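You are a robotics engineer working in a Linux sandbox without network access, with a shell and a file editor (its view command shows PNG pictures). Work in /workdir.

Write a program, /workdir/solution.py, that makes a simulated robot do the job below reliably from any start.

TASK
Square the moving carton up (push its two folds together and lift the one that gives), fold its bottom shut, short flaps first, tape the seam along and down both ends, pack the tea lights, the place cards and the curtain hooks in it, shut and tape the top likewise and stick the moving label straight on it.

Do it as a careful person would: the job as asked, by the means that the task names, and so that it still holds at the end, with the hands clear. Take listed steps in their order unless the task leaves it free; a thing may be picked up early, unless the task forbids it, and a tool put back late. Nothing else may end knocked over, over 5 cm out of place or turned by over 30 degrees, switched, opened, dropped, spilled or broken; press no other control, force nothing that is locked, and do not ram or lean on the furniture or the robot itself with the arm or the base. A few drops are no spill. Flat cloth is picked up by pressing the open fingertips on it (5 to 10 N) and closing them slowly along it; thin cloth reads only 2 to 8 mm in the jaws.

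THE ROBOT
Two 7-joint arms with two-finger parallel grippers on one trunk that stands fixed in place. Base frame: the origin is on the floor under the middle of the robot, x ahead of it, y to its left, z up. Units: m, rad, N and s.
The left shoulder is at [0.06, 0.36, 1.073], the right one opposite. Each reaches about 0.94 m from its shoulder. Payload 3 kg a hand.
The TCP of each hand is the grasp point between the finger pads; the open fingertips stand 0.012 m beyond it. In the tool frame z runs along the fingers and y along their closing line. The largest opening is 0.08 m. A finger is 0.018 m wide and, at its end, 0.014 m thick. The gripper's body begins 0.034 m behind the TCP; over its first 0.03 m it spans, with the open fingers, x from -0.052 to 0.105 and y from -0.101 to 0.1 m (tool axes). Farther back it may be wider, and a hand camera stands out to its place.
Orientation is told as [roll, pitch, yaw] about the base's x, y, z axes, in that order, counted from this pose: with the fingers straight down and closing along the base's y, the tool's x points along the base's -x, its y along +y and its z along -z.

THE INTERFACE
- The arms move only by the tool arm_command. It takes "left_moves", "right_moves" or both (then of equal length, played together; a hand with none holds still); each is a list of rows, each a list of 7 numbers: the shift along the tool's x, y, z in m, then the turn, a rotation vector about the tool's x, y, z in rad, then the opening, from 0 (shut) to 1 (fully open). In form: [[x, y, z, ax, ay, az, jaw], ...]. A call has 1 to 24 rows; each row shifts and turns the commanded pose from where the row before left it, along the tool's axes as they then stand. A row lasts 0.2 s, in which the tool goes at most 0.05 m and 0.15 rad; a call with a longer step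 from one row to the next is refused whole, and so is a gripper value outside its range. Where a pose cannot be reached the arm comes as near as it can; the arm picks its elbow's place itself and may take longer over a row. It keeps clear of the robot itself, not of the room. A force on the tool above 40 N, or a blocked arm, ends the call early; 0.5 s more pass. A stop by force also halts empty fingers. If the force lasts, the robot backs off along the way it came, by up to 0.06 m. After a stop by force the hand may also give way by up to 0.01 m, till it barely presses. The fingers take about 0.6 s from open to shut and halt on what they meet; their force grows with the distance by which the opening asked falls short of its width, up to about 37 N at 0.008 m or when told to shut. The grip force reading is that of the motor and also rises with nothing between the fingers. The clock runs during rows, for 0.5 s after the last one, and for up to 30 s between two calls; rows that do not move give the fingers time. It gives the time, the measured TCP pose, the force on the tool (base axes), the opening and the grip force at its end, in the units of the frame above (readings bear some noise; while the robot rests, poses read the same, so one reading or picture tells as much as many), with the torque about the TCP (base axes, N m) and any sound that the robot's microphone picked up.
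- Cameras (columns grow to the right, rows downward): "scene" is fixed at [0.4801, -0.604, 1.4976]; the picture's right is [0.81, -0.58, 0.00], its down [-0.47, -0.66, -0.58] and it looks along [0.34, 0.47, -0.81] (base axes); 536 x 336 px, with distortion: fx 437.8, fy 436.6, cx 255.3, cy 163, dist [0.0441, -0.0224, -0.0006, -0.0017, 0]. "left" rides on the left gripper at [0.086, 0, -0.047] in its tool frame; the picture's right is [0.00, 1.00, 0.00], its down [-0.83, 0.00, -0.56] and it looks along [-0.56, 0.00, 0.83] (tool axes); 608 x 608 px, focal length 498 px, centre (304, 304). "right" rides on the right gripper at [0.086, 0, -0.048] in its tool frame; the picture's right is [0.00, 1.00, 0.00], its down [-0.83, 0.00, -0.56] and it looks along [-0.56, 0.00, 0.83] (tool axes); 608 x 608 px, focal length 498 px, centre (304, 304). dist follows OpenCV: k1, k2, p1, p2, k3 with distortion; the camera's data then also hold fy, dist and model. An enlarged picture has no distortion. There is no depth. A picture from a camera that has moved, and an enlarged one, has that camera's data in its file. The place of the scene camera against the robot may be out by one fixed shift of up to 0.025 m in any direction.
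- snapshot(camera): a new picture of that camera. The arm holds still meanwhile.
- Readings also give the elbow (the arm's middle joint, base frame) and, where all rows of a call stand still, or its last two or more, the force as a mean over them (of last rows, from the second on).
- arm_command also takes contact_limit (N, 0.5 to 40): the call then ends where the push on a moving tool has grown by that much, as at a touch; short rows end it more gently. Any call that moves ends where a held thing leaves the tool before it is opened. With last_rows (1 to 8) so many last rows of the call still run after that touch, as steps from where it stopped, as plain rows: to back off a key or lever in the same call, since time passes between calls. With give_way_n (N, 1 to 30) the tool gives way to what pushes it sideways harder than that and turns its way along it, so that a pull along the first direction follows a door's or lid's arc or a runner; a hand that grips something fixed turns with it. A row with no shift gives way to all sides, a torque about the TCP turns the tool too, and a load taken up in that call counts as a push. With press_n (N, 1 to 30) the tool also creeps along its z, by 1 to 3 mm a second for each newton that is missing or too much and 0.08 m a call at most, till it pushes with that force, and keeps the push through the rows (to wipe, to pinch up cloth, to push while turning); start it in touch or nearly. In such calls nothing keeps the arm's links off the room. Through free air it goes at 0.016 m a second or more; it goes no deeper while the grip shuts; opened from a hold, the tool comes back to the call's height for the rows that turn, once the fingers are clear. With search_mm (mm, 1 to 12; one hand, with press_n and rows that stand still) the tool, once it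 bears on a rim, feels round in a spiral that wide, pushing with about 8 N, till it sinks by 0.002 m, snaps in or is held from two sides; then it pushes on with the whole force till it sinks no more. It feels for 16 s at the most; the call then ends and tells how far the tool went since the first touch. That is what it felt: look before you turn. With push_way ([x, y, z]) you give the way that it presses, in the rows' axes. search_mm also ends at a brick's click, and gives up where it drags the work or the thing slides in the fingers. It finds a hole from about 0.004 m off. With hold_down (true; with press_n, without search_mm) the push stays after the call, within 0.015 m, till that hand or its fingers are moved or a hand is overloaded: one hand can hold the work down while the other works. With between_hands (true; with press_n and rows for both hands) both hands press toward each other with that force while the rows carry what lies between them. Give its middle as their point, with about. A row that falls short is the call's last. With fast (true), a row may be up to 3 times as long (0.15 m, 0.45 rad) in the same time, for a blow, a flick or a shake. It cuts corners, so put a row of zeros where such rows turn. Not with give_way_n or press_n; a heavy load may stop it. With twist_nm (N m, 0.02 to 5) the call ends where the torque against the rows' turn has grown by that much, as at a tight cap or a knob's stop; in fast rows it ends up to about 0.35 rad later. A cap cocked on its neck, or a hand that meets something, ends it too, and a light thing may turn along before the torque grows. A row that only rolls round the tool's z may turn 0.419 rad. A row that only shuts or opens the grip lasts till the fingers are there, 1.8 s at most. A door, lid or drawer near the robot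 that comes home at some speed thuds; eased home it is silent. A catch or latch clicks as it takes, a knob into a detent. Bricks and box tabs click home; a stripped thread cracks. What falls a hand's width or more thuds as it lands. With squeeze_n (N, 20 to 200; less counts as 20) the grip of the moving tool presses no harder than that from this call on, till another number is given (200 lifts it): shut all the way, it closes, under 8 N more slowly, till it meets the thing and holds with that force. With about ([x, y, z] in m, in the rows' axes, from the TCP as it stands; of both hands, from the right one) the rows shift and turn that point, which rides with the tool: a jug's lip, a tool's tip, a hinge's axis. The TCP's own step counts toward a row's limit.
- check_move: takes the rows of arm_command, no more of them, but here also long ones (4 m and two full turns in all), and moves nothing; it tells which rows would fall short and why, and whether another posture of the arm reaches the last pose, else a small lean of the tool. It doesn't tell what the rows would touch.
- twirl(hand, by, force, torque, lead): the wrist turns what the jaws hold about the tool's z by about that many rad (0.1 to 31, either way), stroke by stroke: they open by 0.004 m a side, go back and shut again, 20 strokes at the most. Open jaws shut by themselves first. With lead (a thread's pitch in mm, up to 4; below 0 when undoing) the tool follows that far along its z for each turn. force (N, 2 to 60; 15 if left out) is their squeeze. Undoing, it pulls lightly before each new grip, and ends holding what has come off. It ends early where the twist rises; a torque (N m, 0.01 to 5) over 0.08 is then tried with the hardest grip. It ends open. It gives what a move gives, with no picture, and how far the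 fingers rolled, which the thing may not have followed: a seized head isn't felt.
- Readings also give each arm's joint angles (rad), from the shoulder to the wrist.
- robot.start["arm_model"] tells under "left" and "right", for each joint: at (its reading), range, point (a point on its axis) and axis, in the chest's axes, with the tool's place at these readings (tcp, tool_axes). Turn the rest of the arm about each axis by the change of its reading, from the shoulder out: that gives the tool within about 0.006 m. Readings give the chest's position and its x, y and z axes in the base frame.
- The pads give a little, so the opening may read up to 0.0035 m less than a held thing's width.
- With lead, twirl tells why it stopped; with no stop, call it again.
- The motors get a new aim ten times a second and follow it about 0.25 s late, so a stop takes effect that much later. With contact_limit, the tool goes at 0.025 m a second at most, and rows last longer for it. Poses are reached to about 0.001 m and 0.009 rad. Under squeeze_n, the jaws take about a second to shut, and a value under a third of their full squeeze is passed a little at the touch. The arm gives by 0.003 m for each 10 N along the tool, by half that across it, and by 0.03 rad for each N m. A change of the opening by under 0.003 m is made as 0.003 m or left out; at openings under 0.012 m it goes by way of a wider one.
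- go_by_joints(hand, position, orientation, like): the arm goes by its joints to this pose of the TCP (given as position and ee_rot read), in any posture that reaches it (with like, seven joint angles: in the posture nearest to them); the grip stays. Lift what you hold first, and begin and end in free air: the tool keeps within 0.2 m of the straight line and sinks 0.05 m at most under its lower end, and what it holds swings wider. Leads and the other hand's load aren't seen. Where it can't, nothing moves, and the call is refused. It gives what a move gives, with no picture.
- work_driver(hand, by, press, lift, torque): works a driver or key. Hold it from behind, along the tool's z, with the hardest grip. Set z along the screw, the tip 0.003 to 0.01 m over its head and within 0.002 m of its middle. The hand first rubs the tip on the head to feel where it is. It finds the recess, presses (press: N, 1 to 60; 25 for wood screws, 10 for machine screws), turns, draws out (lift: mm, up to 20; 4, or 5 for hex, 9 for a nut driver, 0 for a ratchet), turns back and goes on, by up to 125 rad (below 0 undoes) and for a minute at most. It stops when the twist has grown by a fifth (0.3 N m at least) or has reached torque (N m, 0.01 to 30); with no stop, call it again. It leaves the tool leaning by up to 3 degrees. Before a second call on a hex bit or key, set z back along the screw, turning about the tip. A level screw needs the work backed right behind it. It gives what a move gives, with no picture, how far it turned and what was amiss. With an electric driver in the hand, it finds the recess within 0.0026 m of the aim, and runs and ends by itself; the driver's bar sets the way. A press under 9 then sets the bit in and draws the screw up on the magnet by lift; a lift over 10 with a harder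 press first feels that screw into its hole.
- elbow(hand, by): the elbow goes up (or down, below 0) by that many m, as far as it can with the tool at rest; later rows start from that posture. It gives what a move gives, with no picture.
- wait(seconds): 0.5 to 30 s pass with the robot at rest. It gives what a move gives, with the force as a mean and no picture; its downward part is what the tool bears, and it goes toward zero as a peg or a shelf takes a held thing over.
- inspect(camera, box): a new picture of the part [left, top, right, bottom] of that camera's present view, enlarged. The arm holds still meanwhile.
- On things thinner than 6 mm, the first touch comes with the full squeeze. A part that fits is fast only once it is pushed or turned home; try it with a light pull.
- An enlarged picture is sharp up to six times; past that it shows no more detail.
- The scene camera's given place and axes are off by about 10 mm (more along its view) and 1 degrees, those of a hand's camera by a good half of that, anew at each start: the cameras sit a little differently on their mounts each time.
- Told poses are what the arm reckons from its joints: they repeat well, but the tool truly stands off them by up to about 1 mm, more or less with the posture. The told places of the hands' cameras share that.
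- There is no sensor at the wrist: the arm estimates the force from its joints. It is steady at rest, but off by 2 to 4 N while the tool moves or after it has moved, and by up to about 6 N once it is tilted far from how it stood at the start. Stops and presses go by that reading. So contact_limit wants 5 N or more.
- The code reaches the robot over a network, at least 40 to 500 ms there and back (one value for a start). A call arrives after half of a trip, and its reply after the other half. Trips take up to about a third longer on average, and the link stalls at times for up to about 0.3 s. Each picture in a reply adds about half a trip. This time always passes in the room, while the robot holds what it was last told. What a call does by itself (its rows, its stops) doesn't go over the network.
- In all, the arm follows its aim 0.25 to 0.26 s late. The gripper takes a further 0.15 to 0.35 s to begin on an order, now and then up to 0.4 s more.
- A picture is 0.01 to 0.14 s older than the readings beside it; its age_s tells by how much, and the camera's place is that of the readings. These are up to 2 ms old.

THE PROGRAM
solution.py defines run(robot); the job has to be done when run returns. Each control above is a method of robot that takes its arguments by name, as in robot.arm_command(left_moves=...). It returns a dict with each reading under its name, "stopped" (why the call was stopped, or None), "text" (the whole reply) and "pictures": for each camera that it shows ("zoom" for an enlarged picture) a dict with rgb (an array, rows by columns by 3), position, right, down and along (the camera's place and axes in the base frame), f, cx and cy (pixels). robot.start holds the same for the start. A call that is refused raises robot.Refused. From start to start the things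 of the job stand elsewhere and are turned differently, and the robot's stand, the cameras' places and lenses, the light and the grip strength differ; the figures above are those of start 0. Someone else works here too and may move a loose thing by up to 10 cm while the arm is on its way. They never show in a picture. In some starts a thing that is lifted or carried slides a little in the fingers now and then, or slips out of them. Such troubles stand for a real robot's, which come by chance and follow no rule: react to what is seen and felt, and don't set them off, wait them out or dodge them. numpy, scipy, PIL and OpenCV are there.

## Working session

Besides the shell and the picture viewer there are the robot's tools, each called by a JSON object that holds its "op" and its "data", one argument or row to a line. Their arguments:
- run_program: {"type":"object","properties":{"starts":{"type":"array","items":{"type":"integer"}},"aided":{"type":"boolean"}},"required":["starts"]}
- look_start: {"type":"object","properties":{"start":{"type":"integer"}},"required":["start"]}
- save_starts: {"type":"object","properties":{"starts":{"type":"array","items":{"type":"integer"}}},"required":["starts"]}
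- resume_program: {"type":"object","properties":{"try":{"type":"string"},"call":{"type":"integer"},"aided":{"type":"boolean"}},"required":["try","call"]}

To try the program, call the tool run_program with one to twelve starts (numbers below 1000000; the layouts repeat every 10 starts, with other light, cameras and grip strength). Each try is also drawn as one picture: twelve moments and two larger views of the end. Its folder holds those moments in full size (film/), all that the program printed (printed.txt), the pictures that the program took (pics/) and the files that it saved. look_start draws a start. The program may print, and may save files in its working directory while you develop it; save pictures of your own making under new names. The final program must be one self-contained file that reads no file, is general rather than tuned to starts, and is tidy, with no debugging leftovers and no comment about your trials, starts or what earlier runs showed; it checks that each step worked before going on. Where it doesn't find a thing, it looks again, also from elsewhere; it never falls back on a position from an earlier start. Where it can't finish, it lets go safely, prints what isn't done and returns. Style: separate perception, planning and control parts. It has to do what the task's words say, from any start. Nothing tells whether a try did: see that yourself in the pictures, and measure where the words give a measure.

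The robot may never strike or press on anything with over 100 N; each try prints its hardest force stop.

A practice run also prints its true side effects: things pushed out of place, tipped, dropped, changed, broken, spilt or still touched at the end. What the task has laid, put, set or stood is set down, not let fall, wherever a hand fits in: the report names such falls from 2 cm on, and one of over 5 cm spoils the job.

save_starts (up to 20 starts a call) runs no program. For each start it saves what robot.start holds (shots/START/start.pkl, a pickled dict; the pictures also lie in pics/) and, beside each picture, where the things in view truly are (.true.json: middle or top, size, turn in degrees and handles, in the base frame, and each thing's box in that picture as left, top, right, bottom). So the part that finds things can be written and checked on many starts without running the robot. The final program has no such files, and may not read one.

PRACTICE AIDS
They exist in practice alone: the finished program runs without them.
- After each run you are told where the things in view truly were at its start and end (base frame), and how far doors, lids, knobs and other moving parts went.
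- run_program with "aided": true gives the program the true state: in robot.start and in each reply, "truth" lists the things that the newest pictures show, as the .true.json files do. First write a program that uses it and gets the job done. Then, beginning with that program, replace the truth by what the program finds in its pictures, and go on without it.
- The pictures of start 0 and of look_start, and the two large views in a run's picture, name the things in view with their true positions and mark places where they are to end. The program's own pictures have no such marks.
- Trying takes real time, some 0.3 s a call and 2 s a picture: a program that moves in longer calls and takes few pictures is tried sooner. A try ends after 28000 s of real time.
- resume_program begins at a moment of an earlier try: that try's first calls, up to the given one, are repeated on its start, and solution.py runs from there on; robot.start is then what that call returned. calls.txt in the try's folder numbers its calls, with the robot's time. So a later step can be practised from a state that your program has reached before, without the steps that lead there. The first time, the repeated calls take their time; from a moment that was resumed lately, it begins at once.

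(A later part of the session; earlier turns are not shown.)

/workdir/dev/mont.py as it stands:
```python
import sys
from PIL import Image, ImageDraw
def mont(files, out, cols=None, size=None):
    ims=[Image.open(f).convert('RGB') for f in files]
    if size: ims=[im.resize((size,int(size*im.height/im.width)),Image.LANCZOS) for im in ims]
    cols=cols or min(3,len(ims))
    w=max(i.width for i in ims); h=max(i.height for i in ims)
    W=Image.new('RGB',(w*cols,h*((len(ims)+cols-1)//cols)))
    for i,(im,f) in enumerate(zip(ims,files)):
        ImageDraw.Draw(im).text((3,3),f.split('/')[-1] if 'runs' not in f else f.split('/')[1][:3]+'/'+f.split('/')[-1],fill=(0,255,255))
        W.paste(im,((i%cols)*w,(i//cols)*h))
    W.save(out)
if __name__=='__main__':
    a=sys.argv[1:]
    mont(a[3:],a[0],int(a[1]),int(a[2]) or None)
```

View /workdir/v/a.png

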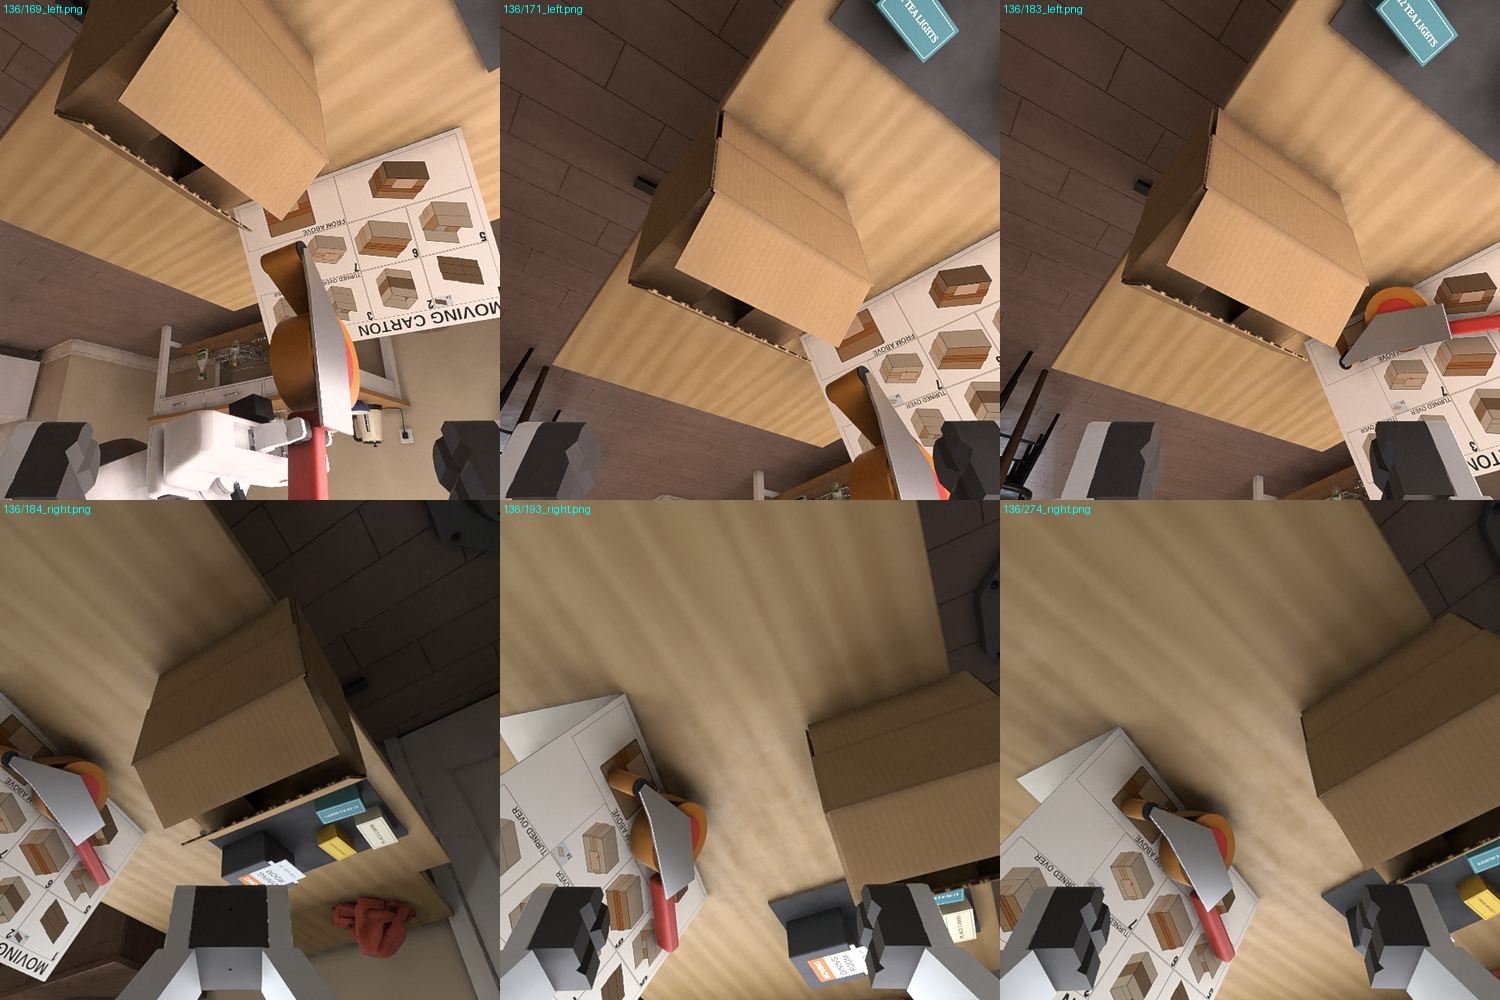

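View /workdir/v/b.png

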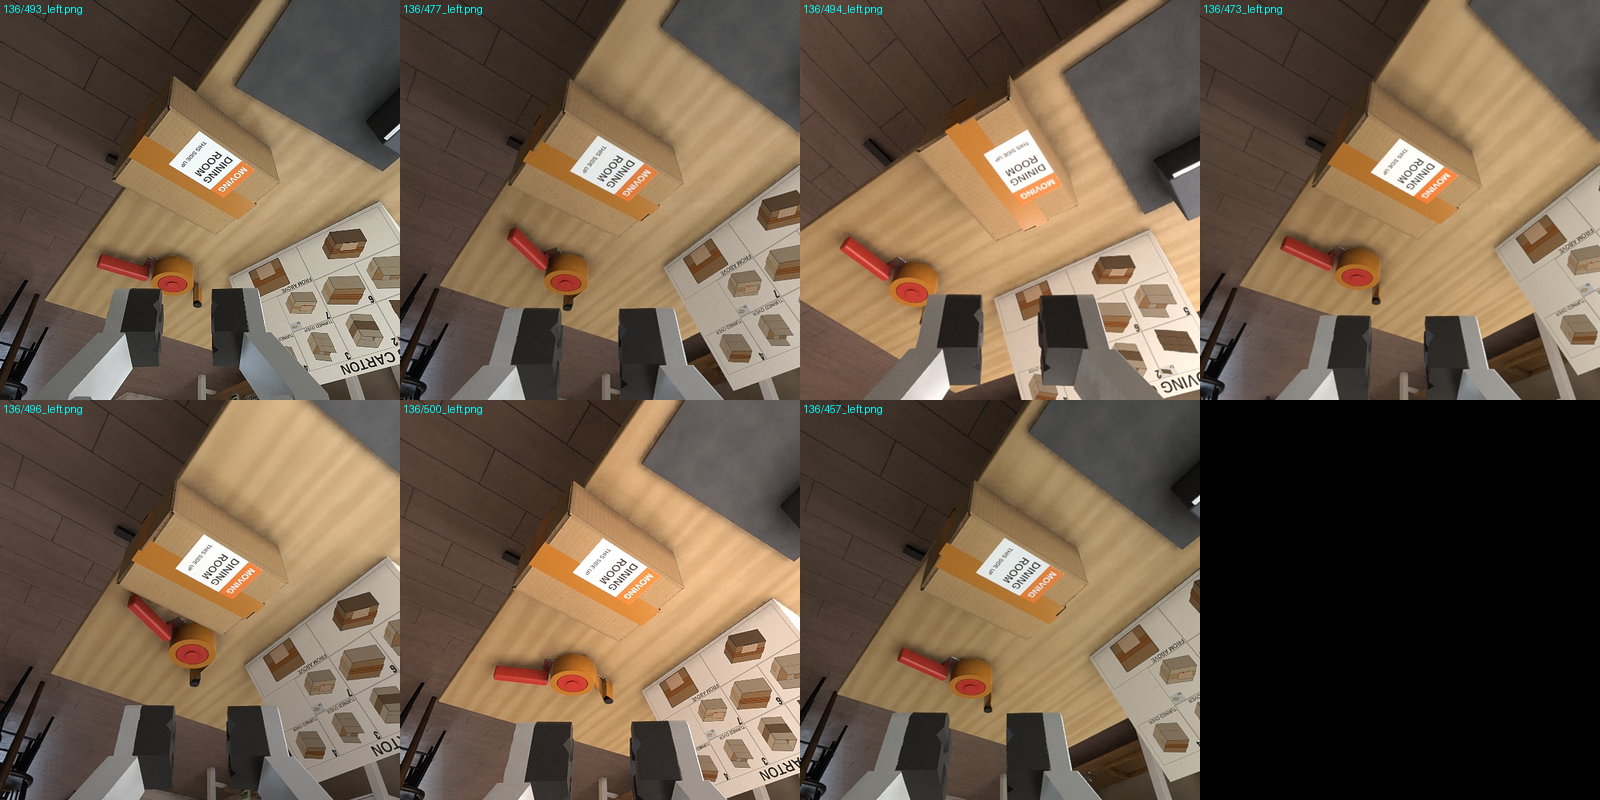

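{"op": "run_program", "data": {
  "starts": [176,179,180,184]
}}

```text
start 176: the program ran to its end; ended at 1059 s after 403 calls; force stops 0; side effects: none; picture: runs/137_start176/film.png
truly, at the start (base frame, m): moving carton middle [0.717, -0.151, 0.742], turned -67.0 degrees; tea lights middle [0.668, 0.057, 0.77], turned -5.0 degrees; moving carton inside top [0.676, -0.168, 0.823], turned -67.0 degrees; place cards middle [0.642, 0.176, 0.764], turned -91.0 degrees; curtain hooks middle [0.727, 0.175, 0.766], turned -82.0 degrees; moving label middle [0.859, 0.132, 0.824], turned -87.0 degrees; moving carton back bottom flap middle [0.694, -0.334, 0.751], turned to 0.0 degrees (shut 90.0, open 0.0); moving carton front bottom flap middle [0.633, -0.186, 0.742], turned to 0.0 degrees (shut 90.0, open 0.0); moving carton left bottom flap middle [0.625, -0.157, 0.748], turned to 0.0 degrees (shut 90.0, open 0.0); moving carton right bottom flap middle [0.71, -0.36, 0.745], turned to -0.0 degrees (shut 90.0, open 0.0); black felt board middle [0.779, 0.138, 0.744], turned -87.0 degrees; moving carton back wall middle [0.779, -0.299, 0.751], turned to 178.0 degrees (shut 90.0, open 0.0); moving carton left wall middle [0.706, -0.123, 0.748], turned to 2.0 degrees (shut 90.0, open 0.0); label feeder middle [0.885, 0.133, 0.786], turned -87.0 degrees; red tape gun middle [0.771, -0.497, 0.769], turned 10.0 degrees; moving carton back top flap middle [0.863, -0.264, 0.751], turned to 0.0 degrees (shut 90.0, open 0.0)
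truly, at the end (base frame, m): moving carton middle [0.662, -0.141, 0.792], turned -1.0 degrees; moving label middle [0.664, -0.184, 0.845], turned -90.0 degrees; moving carton back top flap middle [0.655, -0.264, 0.843], turned to 90.0 degrees (shut 90.0, open 0.0); moving carton left top flap middle [0.587, -0.223, 0.839], turned to 89.9 degrees (shut 90.0, open 0.0); moving carton front top flap middle [0.662, -0.182, 0.843], turned to 90.2 degrees (shut 90.0, open 0.0)
truly, parts that move: moving carton back bottom flap turns from 90 (shut) to 0 (open) degrees: 0 at the start, -5.6 to 90.3 on the way, 90 at the end; moving carton front bottom flap turns from 90 (shut) to 0 (open) degrees: 0 at the start, -0.2 to 90.3 on the way, 90 at the end; moving carton left bottom flap turns from 90 (shut) to 0 (open) degrees: 0 at the start, 0 to 97.6 on the way, 89.7 at the end; moving carton right bottom flap turns from 90 (shut) to 0 (open) degrees: -0 at the start, -0 to 98 on the way, 89.7 at the end; moving carton back wall turns from 90 (shut) to 0 (open) degrees: 178 at the start, 45 to 178 on the way, 88 at the end; moving carton left wall turns from 90 (shut) to 0 (open) degrees: 2 at the start, 2 to 135 on the way, 92 at the end; moving carton back top flap turns from 90 (shut) to 0 (open) degrees: 0 at the start, -60.5 to 90.3 on the way, 90 at the end; moving carton left top flap turns from 90 (shut) to 0 (open) degrees: 0 at the start, 0 to 96.9 on the way, 89.9 at the end
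The carton is packed, taped and labelled.

start 179: the program ran to its end; ended at 1093 s after 431 calls; force stops 0; side effects: none; picture: runs/137_start179/film.png
truly, at the start (base frame, m): moving carton middle [0.725, -0.13, 0.742], turned -89.0 degrees; tea lights middle [0.657, 0.054, 0.77], turned -5.0 degrees; moving carton inside top [0.68, -0.131, 0.823], turned -89.0 degrees; place cards middle [0.631, 0.173, 0.764], turned -91.0 degrees; curtain hooks middle [0.716, 0.172, 0.766], turned -82.0 degrees; moving label middle [0.848, 0.129, 0.824], turned -87.0 degrees; moving carton back bottom flap middle [0.637, -0.292, 0.751], turned to 0.0 degrees (shut 90.0, open 0.0); moving carton right bottom flap middle [0.641, -0.322, 0.745], turned to -0.0 degrees (shut 90.0, open 0.0); moving carton back wall middle [0.728, -0.29, 0.751], turned to 178.0 degrees (shut 90.0, open 0.0); moving carton right wall middle [0.729, -0.32, 0.745], turned to 2.0 degrees (shut 90.0, open 0.0); moving carton front bottom flap middle [0.633, -0.132, 0.742], turned to 0.0 degrees (shut 90.0, open 0.0); moving carton left bottom flap middle [0.637, -0.102, 0.748], turned to 0.0 degrees (shut 90.0, open 0.0); moving carton back top flap middle [0.819, -0.288, 0.751], turned to 0.0 degrees (shut 90.0, open 0.0); moving carton left wall middle [0.724, -0.1, 0.748], turned to 2.0 degrees (shut 90.0, open 0.0); red tape gun middle [0.771, -0.477, 0.769], turned 13.0 degrees; moving carton front top flap middle [0.816, -0.128, 0.742], turned to 0.0 degrees (shut 90.0, open 0.0)
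truly, at the end (base frame, m): moving carton middle [0.655, -0.145, 0.792], turned 0.0 degrees; moving label middle [0.656, -0.188, 0.845], turned -90.0 degrees; moving carton back top flap middle [0.649, -0.268, 0.843], turned to 90.0 degrees (shut 90.0, open 0.0); moving carton left top flap middle [0.581, -0.228, 0.839], turned to 89.9 degrees (shut 90.0, open 0.0); moving carton front top flap middle [0.655, -0.186, 0.843], turned to 90.2 degrees (shut 90.0, open 0.0)
truly, parts that move: moving carton back bottom flap turns from 90 (shut) to 0 (open) degrees: 0 at the start, -5.6 to 90.3 on the way, 90 at the end; moving carton right bottom flap turns from 90 (shut) to 0 (open) degrees: -0 at the start, -0 to 97.5 on the way, 89.7 at the end; moving carton back wall turns from 90 (shut) to 0 (open) degrees: 178 at the start, 45 to 178 on the way, 88 at the end; moving carton right wall turns from 90 (shut) to 0 (open) degrees: 2 at the start, 2 to 135 on the way, 92 at the end; moving carton front bottom flap turns from 90 (shut) to 0 (open) degrees: 0 at the start, -0.5 to 90.3 on the way, 90 at the end; moving carton left bottom flap turns from 90 (shut) to 0 (open) degrees: 0 at the start, 0 to 98.1 on the way, 89.7 at the end; moving carton back top flap turns from 90 (shut) to 0 (open) degrees: 0 at the start, -59.8 to 90.3 on the way, 90 at the end; moving carton left wall turns from 90 (shut) to 0 (open) degrees: 2 at the start, 2 to 135 on the way, 92 at the end
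Could not pack the tea lights: the fingers missed the tea lights
The carton is packed, taped and labelled.

start 180: the program ran to its end; ended at 1252 s after 457 calls; force stops 0; side effects: none; picture: runs/137_start180/film.png
truly, at the start (base frame, m): moving carton middle [0.738, -0.127, 0.742], turned -94.0 degrees; tea lights middle [0.657, 0.07, 0.77], turned -7.0 degrees; moving carton inside top [0.693, -0.124, 0.823], turned -94.0 degrees; place cards middle [0.636, 0.19, 0.764], turned -93.0 degrees; curtain hooks middle [0.721, 0.186, 0.766], turned -84.0 degrees; moving label middle [0.851, 0.138, 0.824], turned -89.0 degrees; moving carton back bottom flap middle [0.637, -0.281, 0.751], turned to 0.0 degrees (shut 90.0, open 0.0); moving carton back wall middle [0.728, -0.286, 0.751], turned to 178.0 degrees (shut 90.0, open 0.0); moving carton right bottom flap middle [0.639, -0.311, 0.745], turned to -0.0 degrees (shut 90.0, open 0.0); moving carton front bottom flap middle [0.647, -0.121, 0.742], turned to 0.0 degrees (shut 90.0, open 0.0); moving carton left bottom flap middle [0.652, -0.091, 0.748], turned to 0.0 degrees (shut 90.0, open 0.0); moving carton left wall middle [0.74, -0.097, 0.748], turned to 2.0 degrees (shut 90.0, open 0.0); moving carton back top flap middle [0.819, -0.292, 0.751], turned to 0.0 degrees (shut 90.0, open 0.0); black felt board middle [0.771, 0.147, 0.744], turned -89.0 degrees; moving carton front top flap middle [0.829, -0.132, 0.742], turned to 0.0 degrees (shut 90.0, open 0.0); moving carton left top flap middle [0.827, -0.102, 0.748], turned to 0.0 degrees (shut 90.0, open 0.0)
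truly, at the end (base frame, m): moving carton middle [0.669, -0.141, 0.792], turned -1.0 degrees; moving label middle [0.668, -0.183, 0.845], turned -90.0 degrees; moving carton back top flap middle [0.663, -0.263, 0.843], turned to 90.0 degrees (shut 90.0, open 0.0); moving carton left top flap middle [0.595, -0.223, 0.839], turned to 89.9 degrees (shut 90.0, open 0.0); moving carton front top flap middle [0.669, -0.181, 0.843], turned to 90.2 degrees (shut 90.0, open 0.0)
truly, parts that move: moving carton back bottom flap turns from 90 (shut) to 0 (open) degrees: 0 at the start, -5.3 to 90.3 on the way, 90 at the end; moving carton back wall turns from 90 (shut) to 0 (open) degrees: 178 at the start, 45 to 178 on the way, 88.1 at the end; moving carton right bottom flap turns from 90 (shut) to 0 (open) degrees: -0 at the start, -0 to 97 on the way, 89.7 at the end; moving carton front bottom flap turns from 90 (shut) to 0 (open) degrees: 0 at the start, -0.4 to 90.3 on the way, 90 at the end; moving carton left bottom flap turns from 90 (shut) to 0 (open) degrees: 0 at the start, 0 to 97.3 on the way, 89.7 at the end; moving carton left wall turns from 90 (shut) to 0 (open) degrees: 2 at the start, 2 to 135 on the way, 91.9 at the end; moving carton back top flap turns from 90 (shut) to 0 (open) degrees: 0 at the start, -59.7 to 90.3 on the way, 90 at the end; moving carton front top flap turns from 90 (shut) to 0 (open) degrees: 0 at the start, -58.8 to 90.3 on the way, 90.2 at the end
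Could not pack the place cards: the fingers missed the place cards
Could not pack the place cards: the arm stopped: stopped in row 6 (right hand): the held thing left the tool; the commanded pose is now the measured one
The carton is packed, taped and labelled.

start 184: the program ran to its end; ended at 1104 s after 416 calls; force stops 0; side effects: none; picture: runs/137_start184/film.png
truly, at the start (base frame, m): moving carton middle [0.796, -0.275, 0.742], turned -94.0 degrees; tea lights middle [0.705, -0.087, 0.77], turned -3.0 degrees; moving carton inside top [0.752, -0.272, 0.823], turned -94.0 degrees; place cards middle [0.674, 0.031, 0.764], turned -89.0 degrees; curtain hooks middle [0.759, 0.034, 0.766], turned -80.0 degrees; moving label middle [0.893, -0.003, 0.824], turned -85.0 degrees; black felt board middle [0.812, -0.001, 0.744], turned -85.0 degrees; label feeder middle [0.919, -0.001, 0.786], turned -85.0 degrees; moving carton back bottom flap middle [0.695, -0.429, 0.751], turned to 0.0 degrees (shut 90.0, open 0.0); moving carton front bottom flap middle [0.705, -0.269, 0.742], turned to 0.0 degrees (shut 90.0, open 0.0); moving carton left bottom flap middle [0.711, -0.239, 0.748], turned to 0.0 degrees (shut 90.0, open 0.0); moving carton right bottom flap middle [0.696, -0.459, 0.745], turned to -0.0 degrees (shut 90.0, open 0.0)
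truly, at the end (base frame, m): moving carton middle [0.674, -0.207, 0.792], turned -1.0 degrees; moving label middle [0.675, -0.248, 0.845], turned -91.0 degrees; moving carton back top flap middle [0.666, -0.329, 0.843], turned to 90.0 degrees (shut 90.0, open 0.0); moving carton left top flap middle [0.598, -0.288, 0.839], turned to 89.9 degrees (shut 90.0, open 0.0); moving carton front top flap middle [0.673, -0.247, 0.843], turned to 90.2 degrees (shut 90.0, open 0.0)
truly, parts that move: moving carton back bottom flap turns from 90 (shut) to 0 (open) degrees: 0 at the start, -5.2 to 90.3 on the way, 90 at the end; moving carton front bottom flap turns from 90 (shut) to 0 (open) degrees: 0 at the start, -0.5 to 90.3 on the way, 90 at the end; moving carton left bottom flap turns from 90 (shut) to 0 (open) degrees: 0 at the start, 0 to 98 on the way, 89.7 at the end; moving carton right bottom flap turns from 90 (shut) to 0 (open) degrees: -0 at the start, -0 to 97.8 on the way, 89.7 at the end; moving carton left wall turns from 90 (shut) to 0 (open) degrees: 2 at the start, 2 to 135 on the way, 92 at the end; moving carton back wall turns from 90 (shut) to 0 (open) degrees: 178 at the start, 45 to 178 on the way, 88 at the end; moving carton right wall turns from 90 (shut) to 0 (open) degrees: 2 at the start, 2 to 135 on the way, 92 at the end; moving carton right top flap turns from 90 (shut) to 0 (open) degrees: -0 at the start, -1.5 to 98.2 on the way, 89.9 at the end
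The carton is packed, taped and labelled.
```

```bash
cd /workdir; cmp solution.py dev/final_136.py && echo same; for s in 176 179 180 184; do ls runs/137_start$s/pics/*left.png | tail -1; done | xargs python3 dev/mont.py v/a.png 4 400; ls runs | tail -15
```

```text
same
136_start172
136_start173
136_start174
136_start175
136_start177
136_start178
137_start176
137_start179
137_start180
137_start184
f104
f109
f146
f157
f168
```

View /workdir/v/a.png

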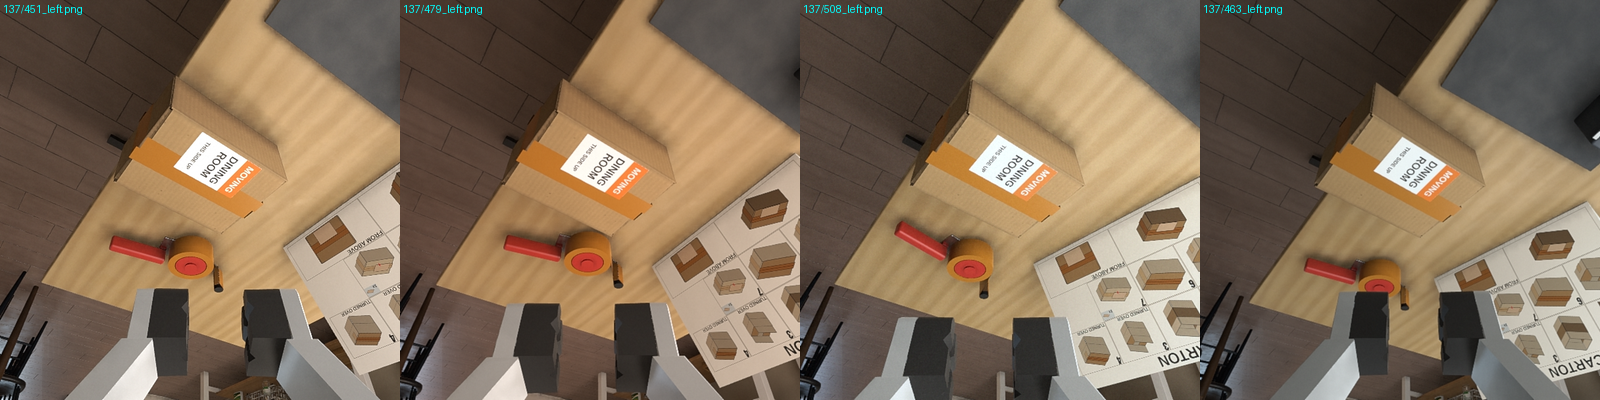

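```bash
cd /workdir; python3 -m py_compile solution.py && echo ok; grep -n "open(\|truth\|pickle\|imwrite\|\.save(" solution.py | head; for s in 176 179 180 184; do echo == $s; tail -n 6 runs/137_start$s/printed.txt; done
```

```text
ok
== 176
The carton is packed, taped and labelled.
== 179
Could not pack the tea lights: the fingers missed the tea lights
The carton is packed, taped and labelled.
== 180
Could not pack the place cards: the fingers missed the place cards
Could not pack the place cards: the arm stopped: stopped in row 6 (right hand): the held thing left the tool; the commanded pose is now the measured one
The carton is packed, taped and labelled.
== 184
The carton is packed, taped and labelled.
```

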